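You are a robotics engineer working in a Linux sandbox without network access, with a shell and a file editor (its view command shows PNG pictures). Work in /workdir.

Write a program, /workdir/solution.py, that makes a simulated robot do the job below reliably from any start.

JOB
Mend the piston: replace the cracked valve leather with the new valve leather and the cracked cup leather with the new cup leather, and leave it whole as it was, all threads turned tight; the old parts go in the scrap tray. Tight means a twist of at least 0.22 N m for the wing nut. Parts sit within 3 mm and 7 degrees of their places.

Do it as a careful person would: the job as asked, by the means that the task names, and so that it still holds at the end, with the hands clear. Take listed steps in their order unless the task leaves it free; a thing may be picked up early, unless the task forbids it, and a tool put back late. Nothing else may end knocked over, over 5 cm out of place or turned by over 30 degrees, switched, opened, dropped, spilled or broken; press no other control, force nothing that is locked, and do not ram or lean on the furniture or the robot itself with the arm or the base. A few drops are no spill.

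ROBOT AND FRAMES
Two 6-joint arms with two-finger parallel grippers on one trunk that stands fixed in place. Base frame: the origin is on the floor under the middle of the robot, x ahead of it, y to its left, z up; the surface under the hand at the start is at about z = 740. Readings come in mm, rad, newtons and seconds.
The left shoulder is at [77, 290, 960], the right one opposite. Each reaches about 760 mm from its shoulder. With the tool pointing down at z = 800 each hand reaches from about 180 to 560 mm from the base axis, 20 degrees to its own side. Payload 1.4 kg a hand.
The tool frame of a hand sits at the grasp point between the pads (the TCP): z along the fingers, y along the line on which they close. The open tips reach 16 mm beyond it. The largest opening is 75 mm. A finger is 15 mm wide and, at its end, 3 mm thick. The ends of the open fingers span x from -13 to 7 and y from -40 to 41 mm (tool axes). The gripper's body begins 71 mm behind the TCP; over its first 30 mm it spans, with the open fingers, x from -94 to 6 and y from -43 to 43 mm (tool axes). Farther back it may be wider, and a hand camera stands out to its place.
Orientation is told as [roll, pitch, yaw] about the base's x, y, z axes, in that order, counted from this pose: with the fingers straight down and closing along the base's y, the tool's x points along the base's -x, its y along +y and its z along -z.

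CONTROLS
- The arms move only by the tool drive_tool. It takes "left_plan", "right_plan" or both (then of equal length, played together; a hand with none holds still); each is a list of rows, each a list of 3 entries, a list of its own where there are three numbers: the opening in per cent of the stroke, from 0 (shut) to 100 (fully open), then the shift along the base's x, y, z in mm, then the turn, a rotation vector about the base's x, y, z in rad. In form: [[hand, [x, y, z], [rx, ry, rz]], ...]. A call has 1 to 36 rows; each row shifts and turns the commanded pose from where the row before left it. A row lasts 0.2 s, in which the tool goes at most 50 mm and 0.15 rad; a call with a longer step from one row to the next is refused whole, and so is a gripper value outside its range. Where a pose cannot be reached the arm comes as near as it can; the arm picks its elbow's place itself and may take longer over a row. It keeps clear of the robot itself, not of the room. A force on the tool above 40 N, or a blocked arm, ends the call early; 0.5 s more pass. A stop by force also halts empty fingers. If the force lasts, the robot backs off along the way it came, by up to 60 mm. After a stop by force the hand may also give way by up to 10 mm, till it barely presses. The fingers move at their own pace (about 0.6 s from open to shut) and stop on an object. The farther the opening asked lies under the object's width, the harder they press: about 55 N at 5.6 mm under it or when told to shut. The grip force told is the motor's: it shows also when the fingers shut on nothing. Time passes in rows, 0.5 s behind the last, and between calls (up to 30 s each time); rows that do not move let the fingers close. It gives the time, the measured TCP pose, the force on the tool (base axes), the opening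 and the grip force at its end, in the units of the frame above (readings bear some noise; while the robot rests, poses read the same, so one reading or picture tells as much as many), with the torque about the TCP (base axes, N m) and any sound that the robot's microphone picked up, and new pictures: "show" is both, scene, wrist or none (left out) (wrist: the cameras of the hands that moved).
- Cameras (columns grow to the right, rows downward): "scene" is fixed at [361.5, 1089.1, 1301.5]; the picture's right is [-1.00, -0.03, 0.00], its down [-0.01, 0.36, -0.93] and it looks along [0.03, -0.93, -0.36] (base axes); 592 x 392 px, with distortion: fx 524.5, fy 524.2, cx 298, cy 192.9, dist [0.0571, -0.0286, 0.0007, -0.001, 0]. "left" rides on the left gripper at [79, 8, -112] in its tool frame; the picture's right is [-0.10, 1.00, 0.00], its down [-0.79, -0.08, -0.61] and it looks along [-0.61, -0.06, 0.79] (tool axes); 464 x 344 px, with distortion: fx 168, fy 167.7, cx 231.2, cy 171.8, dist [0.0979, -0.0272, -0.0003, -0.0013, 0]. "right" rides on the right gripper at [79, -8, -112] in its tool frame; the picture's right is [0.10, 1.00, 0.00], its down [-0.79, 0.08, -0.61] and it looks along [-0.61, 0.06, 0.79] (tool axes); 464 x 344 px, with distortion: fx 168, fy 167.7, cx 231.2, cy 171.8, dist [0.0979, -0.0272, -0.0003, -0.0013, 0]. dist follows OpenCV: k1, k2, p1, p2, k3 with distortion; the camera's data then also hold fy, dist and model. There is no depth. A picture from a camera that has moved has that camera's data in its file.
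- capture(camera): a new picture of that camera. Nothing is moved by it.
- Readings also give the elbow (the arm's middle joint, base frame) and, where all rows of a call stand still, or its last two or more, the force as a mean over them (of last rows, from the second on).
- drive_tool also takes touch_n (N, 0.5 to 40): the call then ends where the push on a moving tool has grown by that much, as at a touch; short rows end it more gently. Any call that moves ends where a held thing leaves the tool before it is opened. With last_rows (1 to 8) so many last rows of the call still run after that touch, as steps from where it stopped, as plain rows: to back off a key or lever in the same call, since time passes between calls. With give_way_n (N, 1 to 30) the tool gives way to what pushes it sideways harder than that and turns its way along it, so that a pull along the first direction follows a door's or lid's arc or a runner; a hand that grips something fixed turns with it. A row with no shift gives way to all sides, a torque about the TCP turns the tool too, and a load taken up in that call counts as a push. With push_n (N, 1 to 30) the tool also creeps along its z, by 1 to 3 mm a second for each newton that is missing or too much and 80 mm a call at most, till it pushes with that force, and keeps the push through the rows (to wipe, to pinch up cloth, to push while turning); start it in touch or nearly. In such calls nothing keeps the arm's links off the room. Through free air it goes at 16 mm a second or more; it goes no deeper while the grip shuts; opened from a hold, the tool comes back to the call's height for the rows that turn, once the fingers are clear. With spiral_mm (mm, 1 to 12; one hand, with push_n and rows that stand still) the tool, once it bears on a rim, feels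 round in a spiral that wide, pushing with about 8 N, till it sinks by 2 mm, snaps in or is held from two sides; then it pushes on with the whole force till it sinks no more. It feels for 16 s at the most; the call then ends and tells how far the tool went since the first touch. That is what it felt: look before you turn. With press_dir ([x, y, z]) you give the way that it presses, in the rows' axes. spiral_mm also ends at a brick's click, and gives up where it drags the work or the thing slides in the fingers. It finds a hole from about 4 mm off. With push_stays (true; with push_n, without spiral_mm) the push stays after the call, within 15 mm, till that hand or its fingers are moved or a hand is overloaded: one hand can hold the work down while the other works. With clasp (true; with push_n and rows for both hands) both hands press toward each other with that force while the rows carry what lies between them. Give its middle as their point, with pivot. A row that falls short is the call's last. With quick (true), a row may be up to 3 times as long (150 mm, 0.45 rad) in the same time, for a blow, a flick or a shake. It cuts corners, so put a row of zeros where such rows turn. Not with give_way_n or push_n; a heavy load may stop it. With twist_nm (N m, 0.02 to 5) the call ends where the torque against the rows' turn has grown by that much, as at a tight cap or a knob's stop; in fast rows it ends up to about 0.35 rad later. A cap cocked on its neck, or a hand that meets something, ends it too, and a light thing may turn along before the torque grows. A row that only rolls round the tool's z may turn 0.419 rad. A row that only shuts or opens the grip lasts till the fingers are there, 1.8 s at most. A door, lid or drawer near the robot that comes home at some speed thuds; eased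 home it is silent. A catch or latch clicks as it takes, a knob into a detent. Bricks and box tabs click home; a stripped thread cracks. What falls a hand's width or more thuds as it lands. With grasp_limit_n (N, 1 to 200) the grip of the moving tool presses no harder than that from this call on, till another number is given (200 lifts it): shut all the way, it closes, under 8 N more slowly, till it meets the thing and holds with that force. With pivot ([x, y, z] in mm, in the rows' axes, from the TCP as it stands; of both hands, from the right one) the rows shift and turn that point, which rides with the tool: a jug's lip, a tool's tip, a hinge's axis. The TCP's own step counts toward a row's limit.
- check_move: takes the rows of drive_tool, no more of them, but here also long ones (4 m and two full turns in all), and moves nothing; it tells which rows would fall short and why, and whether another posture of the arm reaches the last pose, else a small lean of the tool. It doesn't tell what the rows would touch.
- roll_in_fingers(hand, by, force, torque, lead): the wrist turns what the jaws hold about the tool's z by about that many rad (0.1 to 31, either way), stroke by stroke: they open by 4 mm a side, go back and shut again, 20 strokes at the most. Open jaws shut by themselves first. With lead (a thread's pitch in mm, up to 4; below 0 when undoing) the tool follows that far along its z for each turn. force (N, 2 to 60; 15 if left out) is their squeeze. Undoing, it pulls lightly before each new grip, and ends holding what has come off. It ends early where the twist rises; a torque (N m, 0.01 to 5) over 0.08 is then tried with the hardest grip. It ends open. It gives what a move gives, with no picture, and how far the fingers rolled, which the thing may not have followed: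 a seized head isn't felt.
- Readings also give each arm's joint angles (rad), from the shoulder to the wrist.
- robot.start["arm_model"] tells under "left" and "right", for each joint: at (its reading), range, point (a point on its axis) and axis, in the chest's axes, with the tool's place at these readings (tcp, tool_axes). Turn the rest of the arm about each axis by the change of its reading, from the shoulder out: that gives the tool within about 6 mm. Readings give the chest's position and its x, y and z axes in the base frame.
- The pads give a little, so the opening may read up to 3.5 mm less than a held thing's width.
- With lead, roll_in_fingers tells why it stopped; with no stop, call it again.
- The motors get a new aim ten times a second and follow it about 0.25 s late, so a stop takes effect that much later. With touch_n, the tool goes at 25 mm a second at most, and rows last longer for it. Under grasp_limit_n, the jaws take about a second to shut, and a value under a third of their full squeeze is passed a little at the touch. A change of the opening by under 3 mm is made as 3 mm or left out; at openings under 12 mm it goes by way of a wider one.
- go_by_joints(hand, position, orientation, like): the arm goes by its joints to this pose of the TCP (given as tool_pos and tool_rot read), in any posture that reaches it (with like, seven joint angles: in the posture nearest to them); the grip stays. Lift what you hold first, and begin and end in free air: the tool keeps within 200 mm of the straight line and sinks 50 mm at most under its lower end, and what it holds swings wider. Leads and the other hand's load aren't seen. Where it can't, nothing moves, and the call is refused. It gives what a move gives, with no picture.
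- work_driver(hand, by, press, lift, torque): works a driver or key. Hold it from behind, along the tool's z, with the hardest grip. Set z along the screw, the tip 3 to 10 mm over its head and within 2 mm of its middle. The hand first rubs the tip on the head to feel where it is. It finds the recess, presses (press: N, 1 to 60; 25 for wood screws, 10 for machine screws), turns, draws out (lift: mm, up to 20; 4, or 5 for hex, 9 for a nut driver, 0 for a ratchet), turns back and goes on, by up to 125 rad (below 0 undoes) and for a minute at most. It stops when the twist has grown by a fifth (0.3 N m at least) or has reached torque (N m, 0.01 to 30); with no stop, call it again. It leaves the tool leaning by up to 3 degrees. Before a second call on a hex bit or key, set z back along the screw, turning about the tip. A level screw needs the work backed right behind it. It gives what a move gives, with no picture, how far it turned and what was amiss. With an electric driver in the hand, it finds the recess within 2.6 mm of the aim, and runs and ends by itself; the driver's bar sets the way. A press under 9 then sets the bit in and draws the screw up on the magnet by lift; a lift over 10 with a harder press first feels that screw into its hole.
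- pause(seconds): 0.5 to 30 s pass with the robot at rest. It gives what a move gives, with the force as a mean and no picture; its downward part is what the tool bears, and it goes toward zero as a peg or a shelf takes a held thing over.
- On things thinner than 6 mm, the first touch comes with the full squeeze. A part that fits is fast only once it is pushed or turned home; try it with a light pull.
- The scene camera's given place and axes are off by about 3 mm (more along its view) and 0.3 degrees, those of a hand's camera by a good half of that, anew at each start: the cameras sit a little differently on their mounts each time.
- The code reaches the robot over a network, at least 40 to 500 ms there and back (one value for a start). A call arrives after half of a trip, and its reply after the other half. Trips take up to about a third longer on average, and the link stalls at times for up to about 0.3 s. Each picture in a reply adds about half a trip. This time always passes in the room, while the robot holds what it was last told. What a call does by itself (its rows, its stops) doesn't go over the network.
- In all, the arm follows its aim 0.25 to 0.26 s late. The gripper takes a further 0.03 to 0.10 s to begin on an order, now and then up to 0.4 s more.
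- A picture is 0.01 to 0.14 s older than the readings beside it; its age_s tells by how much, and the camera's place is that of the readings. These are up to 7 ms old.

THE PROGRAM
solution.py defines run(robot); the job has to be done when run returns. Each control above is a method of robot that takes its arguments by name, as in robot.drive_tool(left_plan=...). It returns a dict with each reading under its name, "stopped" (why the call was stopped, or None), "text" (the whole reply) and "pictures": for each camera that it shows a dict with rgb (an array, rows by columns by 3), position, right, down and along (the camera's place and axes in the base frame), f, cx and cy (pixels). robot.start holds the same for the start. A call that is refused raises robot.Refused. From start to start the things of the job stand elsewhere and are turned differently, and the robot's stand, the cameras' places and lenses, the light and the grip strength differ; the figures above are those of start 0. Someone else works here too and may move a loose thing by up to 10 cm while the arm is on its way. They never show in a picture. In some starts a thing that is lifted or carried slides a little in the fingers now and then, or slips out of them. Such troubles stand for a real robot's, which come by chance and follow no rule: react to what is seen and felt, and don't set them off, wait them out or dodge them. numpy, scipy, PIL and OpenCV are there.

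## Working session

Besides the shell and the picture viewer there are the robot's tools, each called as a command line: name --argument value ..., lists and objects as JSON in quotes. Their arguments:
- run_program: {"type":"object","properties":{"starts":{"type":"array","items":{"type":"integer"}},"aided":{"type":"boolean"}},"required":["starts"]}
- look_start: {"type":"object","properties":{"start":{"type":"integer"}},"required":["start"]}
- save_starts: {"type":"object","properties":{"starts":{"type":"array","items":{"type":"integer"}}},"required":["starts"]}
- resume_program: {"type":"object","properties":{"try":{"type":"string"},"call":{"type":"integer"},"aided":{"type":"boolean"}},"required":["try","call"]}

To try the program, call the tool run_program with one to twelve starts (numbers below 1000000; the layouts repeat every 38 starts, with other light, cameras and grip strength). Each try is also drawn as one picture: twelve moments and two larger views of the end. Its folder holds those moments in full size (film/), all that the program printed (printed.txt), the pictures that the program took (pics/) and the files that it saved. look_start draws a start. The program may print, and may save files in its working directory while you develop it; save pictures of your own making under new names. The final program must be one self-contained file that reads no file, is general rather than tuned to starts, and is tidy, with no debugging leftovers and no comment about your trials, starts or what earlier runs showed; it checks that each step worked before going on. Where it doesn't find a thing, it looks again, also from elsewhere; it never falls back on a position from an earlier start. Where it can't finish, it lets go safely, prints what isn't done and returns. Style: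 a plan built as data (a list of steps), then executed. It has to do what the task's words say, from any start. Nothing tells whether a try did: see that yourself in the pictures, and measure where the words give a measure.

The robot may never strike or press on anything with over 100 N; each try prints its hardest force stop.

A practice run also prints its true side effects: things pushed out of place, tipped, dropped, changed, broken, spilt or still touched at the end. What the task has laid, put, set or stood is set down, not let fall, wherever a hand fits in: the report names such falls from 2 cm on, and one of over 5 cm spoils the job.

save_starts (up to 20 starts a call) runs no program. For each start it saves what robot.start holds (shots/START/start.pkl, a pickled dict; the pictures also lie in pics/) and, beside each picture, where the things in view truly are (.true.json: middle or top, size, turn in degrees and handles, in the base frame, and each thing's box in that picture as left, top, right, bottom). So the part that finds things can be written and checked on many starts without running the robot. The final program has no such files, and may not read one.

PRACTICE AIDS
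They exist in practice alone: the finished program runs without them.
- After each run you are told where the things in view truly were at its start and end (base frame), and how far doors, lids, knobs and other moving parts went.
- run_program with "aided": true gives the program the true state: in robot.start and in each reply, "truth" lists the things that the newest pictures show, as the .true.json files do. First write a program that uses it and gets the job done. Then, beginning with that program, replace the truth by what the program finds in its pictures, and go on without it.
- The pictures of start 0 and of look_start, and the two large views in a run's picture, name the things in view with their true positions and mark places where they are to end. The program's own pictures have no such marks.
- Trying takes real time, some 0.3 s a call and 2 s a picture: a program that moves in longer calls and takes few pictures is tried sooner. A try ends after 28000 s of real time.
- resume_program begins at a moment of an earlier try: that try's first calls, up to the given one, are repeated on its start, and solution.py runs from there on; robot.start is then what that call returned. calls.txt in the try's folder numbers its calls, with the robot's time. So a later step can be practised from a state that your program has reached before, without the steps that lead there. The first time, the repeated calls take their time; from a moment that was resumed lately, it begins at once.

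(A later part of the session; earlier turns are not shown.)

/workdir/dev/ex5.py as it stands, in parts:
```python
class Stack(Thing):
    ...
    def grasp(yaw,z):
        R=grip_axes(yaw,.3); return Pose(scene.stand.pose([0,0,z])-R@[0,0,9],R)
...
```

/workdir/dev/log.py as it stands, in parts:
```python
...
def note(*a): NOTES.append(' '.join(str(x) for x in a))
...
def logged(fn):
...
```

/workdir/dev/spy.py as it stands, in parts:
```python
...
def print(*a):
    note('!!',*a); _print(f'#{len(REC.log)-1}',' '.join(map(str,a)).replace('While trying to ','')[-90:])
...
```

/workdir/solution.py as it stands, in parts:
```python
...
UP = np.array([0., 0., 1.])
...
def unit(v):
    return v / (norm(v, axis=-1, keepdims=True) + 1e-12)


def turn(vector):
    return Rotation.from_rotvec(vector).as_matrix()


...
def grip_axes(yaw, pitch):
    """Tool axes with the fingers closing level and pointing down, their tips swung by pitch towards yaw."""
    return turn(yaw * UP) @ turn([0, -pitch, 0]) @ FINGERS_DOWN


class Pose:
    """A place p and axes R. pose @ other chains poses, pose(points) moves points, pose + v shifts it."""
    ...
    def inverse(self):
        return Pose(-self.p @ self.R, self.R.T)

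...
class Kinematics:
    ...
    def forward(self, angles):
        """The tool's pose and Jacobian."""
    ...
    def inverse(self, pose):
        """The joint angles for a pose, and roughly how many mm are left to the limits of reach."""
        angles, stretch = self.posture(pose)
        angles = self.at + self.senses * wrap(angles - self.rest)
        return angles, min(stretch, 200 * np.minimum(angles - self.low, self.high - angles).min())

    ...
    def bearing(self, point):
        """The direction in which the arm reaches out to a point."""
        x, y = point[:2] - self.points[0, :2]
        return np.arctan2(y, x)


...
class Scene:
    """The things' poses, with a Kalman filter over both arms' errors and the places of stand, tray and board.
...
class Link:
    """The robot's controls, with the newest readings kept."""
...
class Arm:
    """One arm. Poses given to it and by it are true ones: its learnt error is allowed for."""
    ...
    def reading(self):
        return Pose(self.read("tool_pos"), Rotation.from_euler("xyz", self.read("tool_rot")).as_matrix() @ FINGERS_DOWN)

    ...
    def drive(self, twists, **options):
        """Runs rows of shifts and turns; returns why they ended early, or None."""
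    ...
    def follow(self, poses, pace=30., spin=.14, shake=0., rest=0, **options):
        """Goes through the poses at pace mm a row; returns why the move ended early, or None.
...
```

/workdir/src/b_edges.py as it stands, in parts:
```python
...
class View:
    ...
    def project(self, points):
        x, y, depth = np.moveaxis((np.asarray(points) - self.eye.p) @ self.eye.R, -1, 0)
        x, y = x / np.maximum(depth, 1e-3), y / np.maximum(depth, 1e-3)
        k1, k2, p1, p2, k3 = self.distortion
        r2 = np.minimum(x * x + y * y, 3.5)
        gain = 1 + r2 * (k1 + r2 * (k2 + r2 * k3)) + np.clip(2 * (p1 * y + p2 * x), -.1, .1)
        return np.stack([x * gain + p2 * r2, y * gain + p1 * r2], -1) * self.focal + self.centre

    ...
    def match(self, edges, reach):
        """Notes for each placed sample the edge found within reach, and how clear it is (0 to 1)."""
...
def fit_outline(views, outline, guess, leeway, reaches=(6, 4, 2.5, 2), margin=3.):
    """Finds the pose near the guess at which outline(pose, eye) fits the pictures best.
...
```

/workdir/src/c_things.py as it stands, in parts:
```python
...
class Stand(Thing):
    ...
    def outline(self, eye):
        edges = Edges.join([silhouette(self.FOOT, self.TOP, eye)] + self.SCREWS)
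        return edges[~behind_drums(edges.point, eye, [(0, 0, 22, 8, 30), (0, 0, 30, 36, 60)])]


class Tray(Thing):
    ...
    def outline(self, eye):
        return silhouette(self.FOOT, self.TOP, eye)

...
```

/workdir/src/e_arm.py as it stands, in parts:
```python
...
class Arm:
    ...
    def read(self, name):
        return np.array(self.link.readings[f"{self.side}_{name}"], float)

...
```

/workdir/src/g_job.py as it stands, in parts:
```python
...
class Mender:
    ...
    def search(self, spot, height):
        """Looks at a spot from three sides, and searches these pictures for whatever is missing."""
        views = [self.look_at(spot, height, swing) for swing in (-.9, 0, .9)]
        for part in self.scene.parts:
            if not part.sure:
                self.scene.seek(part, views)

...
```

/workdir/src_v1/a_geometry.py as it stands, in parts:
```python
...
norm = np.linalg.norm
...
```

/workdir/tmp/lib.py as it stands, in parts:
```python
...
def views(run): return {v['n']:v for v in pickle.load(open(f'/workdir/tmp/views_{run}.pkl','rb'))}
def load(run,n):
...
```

```bash
cd /workdir; cat > dev/ex7.py <<'EOF'
def main(robot):
    link=Link(robot); scene=Scene([]); a=Arm(link,scene,'left'); rng=np.random.default_rng(1); out=[]
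    for place,pitch in (((480,30,930),.45),):
        b=a.kinematics.bearing(np.array(place)); goal=Pose(place,grip_axes(b,pitch)); R=turn(-b*UP)
        a.follow([goal]); J=a.kinematics.forward(a.kinematics.inverse(goal)[0])[1]; note('tremor',R@(J@a.TREMOR)[:3])
        def sway(amp,n,hold=1): return np.repeat(np.linspace(amp,0,n)*(-1)**np.arange(n),hold)
        T2=np.array([.007,.012,-.016,.015,.012,.012])
        designs={'1x11':(sway(1,11),a.TREMOR),'1.6x11':(sway(1.6,11),a.TREMOR),'1.6x17':(sway(1.6,17),a.TREMOR),'2.3x17':(sway(2.3,17),a.TREMOR),'1.3x9x2':(sway(1.3,9,2),a.TREMOR),'T2 1.2x13':(sway(1.2,13),T2),'none':(sway(0,2),T2)}
        res={k:[] for k in designs}
        for rep in range(9):
            for k,(s,T) in designs.items():
                d=np.r_[unit(rng.normal(size=3))*14,0,0,0]
                a.drive(np.r_[[d,0*d,-d],np.diff(np.r_[0,s])[:,None]*(J@T)]); res[k].append(R@(a.reading.p-a.command.p))
        for k,v in res.items(): note('RES',k.ljust(10),np.mean(v,0),np.std(v,0))
run=logged(main)
EOF
cat src/[a-f]_*.py dev/log.py dev/ex7.py > solution.py; cat tmp/gv?.txt
```

```text
(no output)
```

run_program --starts '[8,15,30,2]' --aided true

```text
start 8: the program ran to its end; ended at 238 s after 64 calls; force stops 0; side effects: none; picture: runs/016_start8/film.png
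truly, at the start (base frame, mm): new valve leather middle [576.0, 225.0, 772.0], turned -102.0 degrees; valve seat middle [485.0, 30.0, 783.0], turned -90.0 degrees; new cup leather middle [391.0, 240.0, 747.0], turned 103.0 degrees; wing nut middle [485.0, 30.0, 808.0], turned -90.0 degrees; cracked valve leather middle [485.0, 30.0, 772.0], turned -90.0 degrees; cracked cup leather middle [485.0, 30.0, 789.0], turned -90.0 degrees; scrap tray top [505.0, -155.0, 744.0], turned -90.0 degrees; scrap tray middle [505.0, -155.0, 754.0], turned -90.0 degrees; peg board middle [617.0, 216.0, 759.0], turned -102.0 degrees
truly, at the end (base frame, mm): new valve leather middle [576.0, 225.0, 772.0], turned -102.0 degrees; valve seat middle [485.0, 30.0, 783.0], turned -90.0 degrees; new cup leather middle [391.0, 240.0, 747.0], turned 103.0 degrees; wing nut middle [485.0, 30.0, 808.0], turned -90.0 degrees; cracked valve leather middle [485.0, 30.0, 772.0], turned -90.0 degrees; cracked cup leather middle [485.0, 30.0, 789.0], turned -90.0 degrees; scrap tray top [505.0, -155.0, 744.0], turned -90.0 degrees; scrap tray middle [505.0, -155.0, 754.0], turned -90.0 degrees; peg board middle [617.0, 216.0, 759.0], turned -102.0 degrees; pump piston leaflet middle [882.0, 127.0, 873.0], turned -83.0 degrees

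start 15: the program ran to its end; ended at 236 s after 64 calls; force stops 0; side effects: none; picture: runs/016_start15/film.png
truly, at the start (base frame, mm): new valve leather middle [535.0, 212.0, 772.0], turned -78.0 degrees; valve seat middle [485.0, 30.0, 783.0], turned -90.0 degrees; new cup leather middle [652.0, 76.0, 747.0], turned 64.0 degrees; wing nut middle [485.0, 30.0, 808.0], turned -90.0 degrees; cracked valve leather middle [485.0, 30.0, 772.0], turned -90.0 degrees; cracked cup leather middle [485.0, 30.0, 789.0], turned -90.0 degrees; scrap tray top [505.0, -155.0, 744.0], turned -90.0 degrees; scrap tray middle [505.0, -155.0, 754.0], turned -90.0 degrees; peg board middle [577.0, 221.0, 759.0], turned -78.0 degrees
truly, at the end (base frame, mm): new valve leather middle [535.0, 212.0, 772.0], turned -78.0 degrees; valve seat middle [485.0, 30.0, 783.0], turned -90.0 degrees; new cup leather middle [652.0, 76.0, 747.0], turned 64.0 degrees; wing nut middle [485.0, 30.0, 808.0], turned -90.0 degrees; cracked valve leather middle [485.0, 30.0, 772.0], turned -90.0 degrees; cracked cup leather middle [485.0, 30.0, 789.0], turned -90.0 degrees; scrap tray top [505.0, -155.0, 744.0], turned -90.0 degrees; scrap tray middle [505.0, -155.0, 754.0], turned -90.0 degrees; peg board middle [577.0, 221.0, 759.0], turned -78.0 degrees; pump piston leaflet middle [842.0, 134.0, 873.0], turned -84.0 degrees

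start 30: the program ran to its end; ended at 245 s after 64 calls; force stops 0; side effects: none; picture: runs/016_start30/film.png
truly, at the start (base frame, mm): new valve leather middle [378.0, 66.0, 772.0], turned -71.0 degrees; valve seat middle [435.0, -120.0, 783.0], turned -90.0 degrees; new cup leather middle [476.0, -44.0, 755.0], turned 103.0 degrees; wing nut middle [435.0, -120.0, 808.0], turned -90.0 degrees; cracked valve leather middle [435.0, -120.0, 772.0], turned -90.0 degrees; cracked cup leather middle [435.0, -120.0, 789.0], turned -90.0 degrees; scrap tray top [455.0, -305.0, 744.0], turned -90.0 degrees; peg board middle [418.0, 80.0, 759.0], turned -71.0 degrees; scrap tray middle [455.0, -305.0, 754.0], turned -90.0 degrees
truly, at the end (base frame, mm): new valve leather middle [378.0, 66.0, 772.0], turned -71.0 degrees; valve seat middle [435.0, -120.0, 783.0], turned -90.0 degrees; new cup leather middle [476.0, -44.0, 755.0], turned 103.0 degrees; wing nut middle [435.0, -120.0, 808.0], turned -90.0 degrees; cracked valve leather middle [435.0, -120.0, 772.0], turned -90.0 degrees; cracked cup leather middle [435.0, -120.0, 789.0], turned -90.0 degrees; scrap tray top [455.0, -305.0, 744.0], turned -90.0 degrees; peg board middle [418.0, 80.0, 759.0], turned -71.0 degrees; pump piston leaflet middle [735.0, -49.0, 873.0], turned -87.0 degrees; scrap tray middle [455.0, -305.0, 754.0], turned -90.0 degrees; pump barrel middle [807.0, 307.0, 858.0], turned -65.0 degrees

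start 2: the program ran to its end; ended at 240 s after 64 calls; force stops 0; side effects: none; picture: runs/016_start2/film.png
truly, at the start (base frame, mm): new valve leather middle [417.0, 148.0, 772.0], turned -102.0 degrees; valve seat middle [435.0, -70.0, 783.0], turned -90.0 degrees; new cup leather middle [355.0, 225.0, 747.0], turned -74.0 degrees; wing nut middle [435.0, -70.0, 808.0], turned -90.0 degrees; cracked valve leather middle [435.0, -70.0, 772.0], turned -90.0 degrees; cracked cup leather middle [435.0, -70.0, 789.0], turned -90.0 degrees; scrap tray top [455.0, -255.0, 744.0], turned -90.0 degrees; peg board middle [459.0, 139.0, 759.0], turned -102.0 degrees; scrap tray middle [455.0, -255.0, 754.0], turned -90.0 degrees; pump piston leaflet middle [691.0, -201.0, 873.0], turned -92.0 degrees
truly, at the end (base frame, mm): new valve leather middle [417.0, 148.0, 772.0], turned -102.0 degrees; valve seat middle [435.0, -70.0, 783.0], turned -90.0 degrees; new cup leather middle [355.0, 225.0, 747.0], turned -74.0 degrees; wing nut middle [435.0, -70.0, 808.0], turned -90.0 degrees; cracked valve leather middle [435.0, -70.0, 772.0], turned -90.0 degrees; cracked cup leather middle [435.0, -70.0, 789.0], turned -90.0 degrees; scrap tray top [455.0, -255.0, 744.0], turned -90.0 degrees; peg board middle [459.0, 139.0, 759.0], turned -102.0 degrees; pump piston leaflet middle [691.0, -201.0, 873.0], turned -92.0 degrees; scrap tray middle [455.0, -255.0, 754.0], turned -90.0 degrees
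```

```bash
cd /workdir; grep -h 'RES\|tremor' runs/016_*/notes.txt; cat tmp/gv?.txt
```

```text
tremor [-1.66 -1.66 -2.43]
RES 1x11       [-0.53  0.39 -1.92] [0.37 0.28 1.5 ]
RES 1.6x11     [-0.29  0.27 -0.97] [0.52 0.55 0.99]
RES 1.6x17     [-0.27 -0.18 -1.16] [0.38 0.57 1.05]
RES 2.3x17     [-0.12  0.5  -1.49] [0.47 0.43 0.84]
RES 1.3x9x2    [-0.35  0.56 -1.24] [0.5  0.76 0.71]
RES T2 1.2x13  [-0.19  0.34 -0.8 ] [0.29 0.45 0.83]
RES none       [ 0.07  0.35 -1.21] [1.13 1.84 3.52]
tremor [-1.66 -1.66 -2.43]
RES 1x11       [-0.87 -0.68 -2.12] [0.48 0.57 1.32]
RES 1.6x11     [-0.75 -0.5  -1.32] [0.61 0.49 1.38]
RES 1.6x17     [-0.98 -0.46 -1.86] [0.32 0.57 1.52]
RES 2.3x17     [-1.12 -0.26 -2.13] [0.51 0.69 1.71]
RES 1.3x9x2    [-0.62 -0.84 -2.49] [0.45 0.75 1.38]
RES T2 1.2x13  [-1.07 -0.76 -2.36] [0.54 0.57 0.66]
RES none       [-0.88 -0.8  -1.94] [0.87 1.13 3.04]
tremor [-1.66 -1.66 -2.43]
RES 1x11       [-0.83 -0.12 -0.16] [0.61 0.26 1.2 ]
RES 1.6x11     [-0.74  0.12 -0.1 ] [0.42 0.28 0.58]
RES 1.6x17     [-0.83 -0.06  0.12] [0.28 0.15 0.83]
RES 2.3x17     [-1.12  0.15  0.02] [0.54 0.31 0.63]
RES 1.3x9x2    [-1.08  0.18 -0.47] [0.45 0.35 0.7 ]
RES T2 1.2x13  [-1.19 -0.2  -0.5 ] [0.45 0.27 0.67]
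RES none       [-0.86 -0.38 -0.28] [0.78 1.26 3.47]
tremor [-1.66 -1.66 -2.43]
RES 1x11       [-0.13 -0.73 -2.34] [0.51 0.56 1.54]
RES 1.6x11     [ 0.43 -0.69 -0.58] [0.76 0.43 1.  ]
RES 1.6x17     [ 0.68 -0.34 -1.29] [0.46 0.49 0.81]
RES 2.3x17     [ 0.36 -0.38 -1.57] [0.61 0.58 1.49]
RES 1.3x9x2    [ 0.23 -0.46 -2.26] [0.41 0.4  1.08]
RES T2 1.2x13  [ 0.26 -0.47 -1.8 ] [0.36 0.52 0.65]
RES none       [ 0.59 -0.71 -1.64] [1.25 1.35 3.26]
015_start8 97 477
015_start4 71 320
015_start14 104 452
015_start6 96 425
015_start9 68 275
015_start30 91 397
015_start0 98 445
015_start2 81 387
015_start27 77 325
015_start7 96 401
015_start15 81 295
015_start22 82 370
```

```bash
cd /workdir; cat tmp/show.py tmp/mont.py; cat > tmp/t3.py <<'EOF'
exec(open('/workdir/tmp/lib.py').read())
ims=[]
for run,ns in [('6',None),('8',None),('0',None),('14',None)]:
    run='015_start'+run
    ns=[n for n,v in views(run).items() if v['held']=='new cup leather'][1:3]+[n for n,v in views(run).items() if v['held']=='new valve leather'][2:3]
    for n in ns:
        sc,P,view=load(run,n); p=sc.in_hand; v=view.v
        pose=view.eye@Pose(*v['mount']).inverse()@Pose(*v['hold'])
        e=view.match(view.place(sc.outline(p)(pose,view.eye.p),pose),2)
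        c=view.project(pose.p).astype(int); S=4; im=cv2.resize(np.array(view.raw)[c[1]-48:c[1]+32,c[0]-50:c[0]+50,::-1],None,fx=S,fy=S,interpolation=cv2.INTER_CUBIC)
        for px in e.pixel: cv2.circle(im,tuple(((px-c+(50.5,48.5))*S).astype(int).tolist()),1,(255,0,0),-1)
        ims.append(im)
cv2.imwrite('/workdir/tmp/m.png',np.vstack([np.hstack(ims[i:i+3]) for i in range(0,12,3)]))
EOF
python3 tmp/t3.py
```

```text
def overlay(view,rgb,edges,pose,centre,size=40,out=420,text=''):
    cx,cy=view.project(centre).astype(int); r=max(int(size*168/((centre-view.eye.p)@view.eye.R[:,2])*1.15),8); r=min(r,170); cx=int(np.clip(cx,min(r,100),464-min(r,100))) if size>100 else cx; cy=int(np.clip(cy,50,300)); k=out/2/r; P=600
    im=cv2.copyMakeBorder(np.asarray(rgb).astype(np.uint8)[...,::-1],P,P,P,P,0); im=cv2.resize(im[cy+P-r:cy+P+r,cx+P-r:cx+P+r],(out,out),interpolation=cv2.INTER_CUBIC)
    im=(255*(im/255.)**.7).astype(np.uint8)
    e=view.place(edges,pose)
    if len(e):
        view.match(e,2); d=view.misfit(e,pose)[0]
        for q,c,dd in zip(((e.pixel-[cx-r,cy-r]+.5)*k).astype(int),e.clarity,d):
            s=c*np.exp(-.5*(dd/.8)**2); cv2.circle(im,tuple(map(int,q)),2,(0,255,0) if s>.5 else (255,255,0) if c>.5 else (0,0,255),-1)
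    im=np.ascontiguousarray(im[::-1,::-1]); cv2.putText(im,text,(3,14),0,.5,(0,255,255),1)
    return im
import sys, cv2, numpy as np, glob
def mont(files,out,cols=3,scale=1.0,crop=None,flip=False):
    ims=[]
    for f in files:
        im=cv2.imread(f) if isinstance(f,str) else f
        if crop: im=im[crop[1]:crop[3],crop[0]:crop[2]]
        if flip: im=im[::-1,::-1]
        im=cv2.resize(im,None,fx=scale,fy=scale,interpolation=cv2.INTER_CUBIC)
        if isinstance(f,str): cv2.putText(im,f.split('/')[-1][:-4],(3,14),0,0.5,(0,255,255),1)
        ims.append(im)
    H=max(i.shape[0] for i in ims);W=max(i.shape[1] for i in ims)
    ims=[cv2.copyMakeBorder(i,0,H-i.shape[0],0,W-i.shape[1],0) for i in ims]
    while len(ims)%cols: ims.append(np.zeros_like(ims[0]))
    cv2.imwrite(out,np.vstack([np.hstack(ims[i:i+cols]) for i in range(0,len(ims),cols)]))
if __name__=='__main__':
    out=sys.argv[1];cols=int(sys.argv[2]);scale=float(sys.argv[3])
    crop=None if sys.argv[4]=='-' else [int(x) for x in sys.argv[4].split(',')]
    mont(sys.argv[5:],out,cols,scale,crop)
```

View /workdir/tmp/m.png

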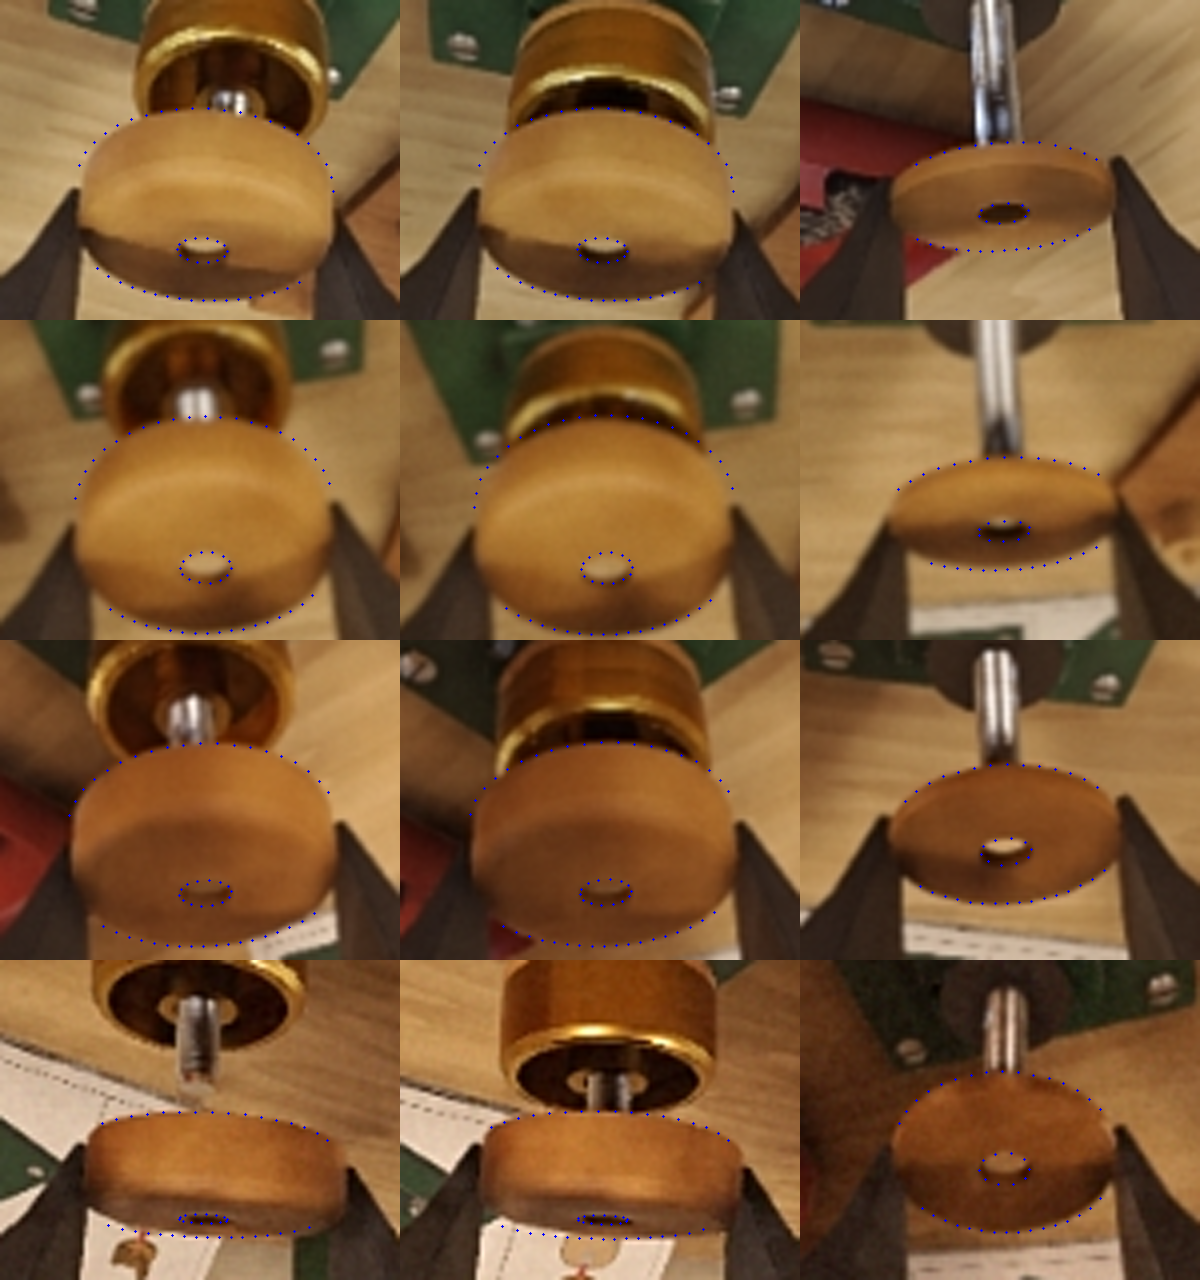

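```bash
cd /workdir; cat > tmp/t4.py <<'EOF'
exec(open('/workdir/tmp/lib.py').read())
import re
np.set_printoptions(precision=1,sign=' ',floatmode='fixed')
ALL={}
for run in '0 2 4 6 7 8 9 14 15 22 27 30'.split():
    run='015_start'+run; V=views(run); ns=sorted(V); Z={}; clasps=[]; z={}
    for m in open(f'runs/{run}/notes.txt'):
        if m.startswith('   #'):
            n=int(m.split()[0][1:])
            if 'capture' in m: Z[n]=z.get(m.split()[2][0])
            else: Z[n]=z[m.split()[2]]=eval(re.search(r'-> (\[.*?\])',m).group(1))[2]
        if m.startswith(' CLASP'): clasps.append(n)
    for i,n in enumerate(ns):
        v=V[n]
        if not(v['held'] and V[ns[i-2]]['held'] and not V[ns[i-3]]['held']): continue
        sc,P,view=load(run,n); p=sc.in_hand
        if norm((p.true-sc.stand.pose.p)[:2])>12: continue
        mount=Pose(*v['mount']); tool=view.eye@mount.inverse(); grasp=Pose(*v['grasp']); hold=Pose(*v['hold'])
        pre=V[ns[i-3]]; c=max(k for k in clasps if k<n); dz=(Pose(*pre['eye'])@mount.inverse()).p[2]+Z[c]-Z[pre['n']]-grasp.p[2]
        p0=Pose(*pre['parts'][p.name][0]); R=turn(-tool.yaw*UP)
        def err(pose): return R@((tool@grasp.inverse()@pose)(p.height/2*UP)-p.true)
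        view.eye=grasp@mount; out=[err(grasp@hold)]; ag=[]
        g=grasp@hold; ray=g.p-view.eye.p; g=g+ray*(p0.p[2]-dz-g.p[2])/ray[2]
        for lz in (.02,.1,.3,3):
            f=fit_outline([view],sc.outline(p),g,[4,4,lz,.003,.003,.15]); out.append(err(f.pose)); ag.append(f.agreement)
        ALL.setdefault(p.name,[]).append((run[9:],-hold.R[0,2],dz,np.array(out),ag))
for k,L in ALL.items():
    print(k,'mean x',np.mean([l[3][:,0] for l in L],0),'sd x',np.std([l[3][:,0] for l in L],0),'sd y',np.std([l[3][:,1] for l in L],0),'z',np.mean([l[3][:,2] for l in L],0),np.std([l[3][:,2] for l in L],0))
    if 'new' in k:
        for r,p,dz,e,ag in L: print('  ',r,f'p{p:.2f} dz {dz:.1f}','x',e[:,0],'z',e[:,2],f'{ag[0]:.2f} {ag[-1]:.2f}')
EOF
python3 tmp/t4.py
```

```text
new valve leather mean x [ 0.2 -0.1 -0.1 -0.1  0.2] sd x [ 2.0  0.9  0.9  0.8  2.7] sd y [ 0.5  0.5  0.5  0.5  0.5] z [-0.2  0.0  0.1  0.1 -0.5] [ 1.2  0.8  0.8  0.7  2.6]
   0 p0.43 dz -1.0 x [ 0.9  0.0  0.0 -0.0 -0.5] z [-0.5  0.2  0.2  0.2  0.6] 0.54 0.60
   2 p0.43 dz -0.5 x [-0.6 -1.1 -1.2 -1.1 -1.6] z [-0.1  0.2  0.2  0.3  0.6] 0.67 0.68
   4 p0.56 dz 0.7 x [-1.1  0.1  0.1  0.1  0.1] z [ 0.5 -0.1 -0.1 -0.1 -0.1] 0.58 0.57
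   6 p0.55 dz -2.1 x [-0.1  0.7  0.7  0.4 -0.5] z [ 0.3 -0.1 -0.1  0.0  0.5] 0.68 0.68
   7 p0.43 dz -1.1 x [ 1.7  0.7  0.7  0.4 -0.9] z [-1.9 -1.1 -1.1 -0.9  0.1] 0.58 0.65
   8 p0.57 dz 2.8 x [-5.0 -0.3 -0.3 -0.5  1.7] z [ 2.6 -0.1 -0.1 -0.0 -1.4] 0.45 0.43
   8 p0.43 dz 0.9 x [-1.1 -0.1 -0.2 -0.2 -0.4] z [ 1.6  0.8  0.8  0.8  1.0] 0.60 0.61
   9 p0.43 dz -0.6 x [ 1.6  0.8  0.8  0.7  5.8] z [-0.9 -0.4 -0.3 -0.2 -6.0] 0.46 0.28
   14 p0.29 dz 0.6 x [-0.9 -2.3 -2.2 -1.9  0.2] z [ 0.8  1.9  1.9  1.7 -0.3] 0.65 0.62
   15 p0.43 dz -1.5 x [ 1.5 -0.2 -0.2 -0.2 -0.2] z [-0.9  0.2  0.2  0.2  0.3] 0.86 0.86
   22 p0.43 dz -0.8 x [ 0.6  0.0 -0.0 -0.2 -1.0] z [-0.6 -0.1 -0.1  0.0  0.7] 0.67 0.70
   27 p0.56 dz -2.3 x [ 3.4 -0.2 -0.2 -0.3 -5.1] z [-1.4  0.5  0.5  0.6  3.4] 0.55 0.45
   30 p0.29 dz -0.2 x [ 1.3  1.3  1.3  1.2  5.2] z [-1.5 -1.5 -1.5 -1.4 -6.1] 0.51 0.44
valve seat mean x [ 0.2  0.1  0.0  0.0 -0.0] sd x [ 0.7  0.5  0.6  0.5  0.7] sd y [ 0.6  0.5  0.5  0.5  0.5] z [-0.5 -0.3 -0.3 -0.3 -0.2] [ 0.5  0.6  0.5  0.4  0.5]
new cup leather mean x [ 0.8  0.2  0.2  0.3  1.2] sd x [ 1.9  2.2  2.2  2.1  3.4] sd y [ 0.7  0.7  0.7  0.7  0.9] z [-0.8 -0.3 -0.3 -0.4 -1.4] [ 0.9  0.9  0.9  0.8  2.4]
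   0 p0.44 dz -0.8 x [ 0.7 -0.5 -0.5 -0.2  1.1] z [ 0.1  1.2  1.2  0.9 -0.1] 0.47 0.46
   0 p0.30 dz 0.0 x [ 1.0  0.6  0.6  1.0  1.5] z [-1.3 -0.9 -0.9 -1.2 -1.8] 0.68 0.67
   0 p0.30 dz 0.3 x [-0.3 -0.3 -0.3 -0.2  0.7] z [-0.8 -0.6 -0.6 -0.8 -1.6] 0.76 0.76
   2 p0.44 dz 0.7 x [-1.1 -0.6 -0.5 -0.1  1.4] z [ 0.6  0.2  0.2 -0.1 -1.2] 0.58 0.57
   6 p0.43 dz -0.9 x [ 1.6  0.5  0.5  0.4  8.7] z [-1.4 -0.5 -0.5 -0.5 -7.8] 0.30 0.39
   7 p0.14 dz -0.4 x [ 1.6  0.8  0.9  1.0  1.5] z [-2.2 -1.3 -1.3 -1.5 -2.2] 0.49 0.54
   8 p0.30 dz 0.0 x [-1.5 -2.5 -2.6 -2.6 -5.8] z [-0.1  0.2  0.2  0.4  2.5] 0.30 0.35
   14 p0.69 dz -0.2 x [ 6.0  6.5  6.3  6.0  3.9] z [-1.6 -1.7 -1.7 -1.6 -1.0] 0.51 0.53
   14 p0.44 dz -0.6 x [ 0.7 -0.7 -0.4 -0.2  2.3] z [-0.2  0.7  0.7  0.4 -1.4] 0.50 0.52
   22 p0.30 dz -0.8 x [ 0.7 -0.3 -0.3  0.0  0.7] z [-0.1  0.7  0.7  0.5 -0.2] 0.70 0.72
   30 p0.19 dz -1.0 x [-0.8 -1.8 -1.9 -1.9 -2.6] z [-2.2 -1.0 -0.9 -0.9  0.0] 0.50 0.51
wing nut mean x [ 1.2  0.7  0.7  0.8  1.7] sd x [ 0.9  0.4  0.4  0.4  0.4] sd y [ 0.5  0.6  0.6  0.6  0.6] z [-1.5 -0.9 -0.9 -1.0 -2.0] [ 1.3  0.8  0.8  0.8  1.0]
```

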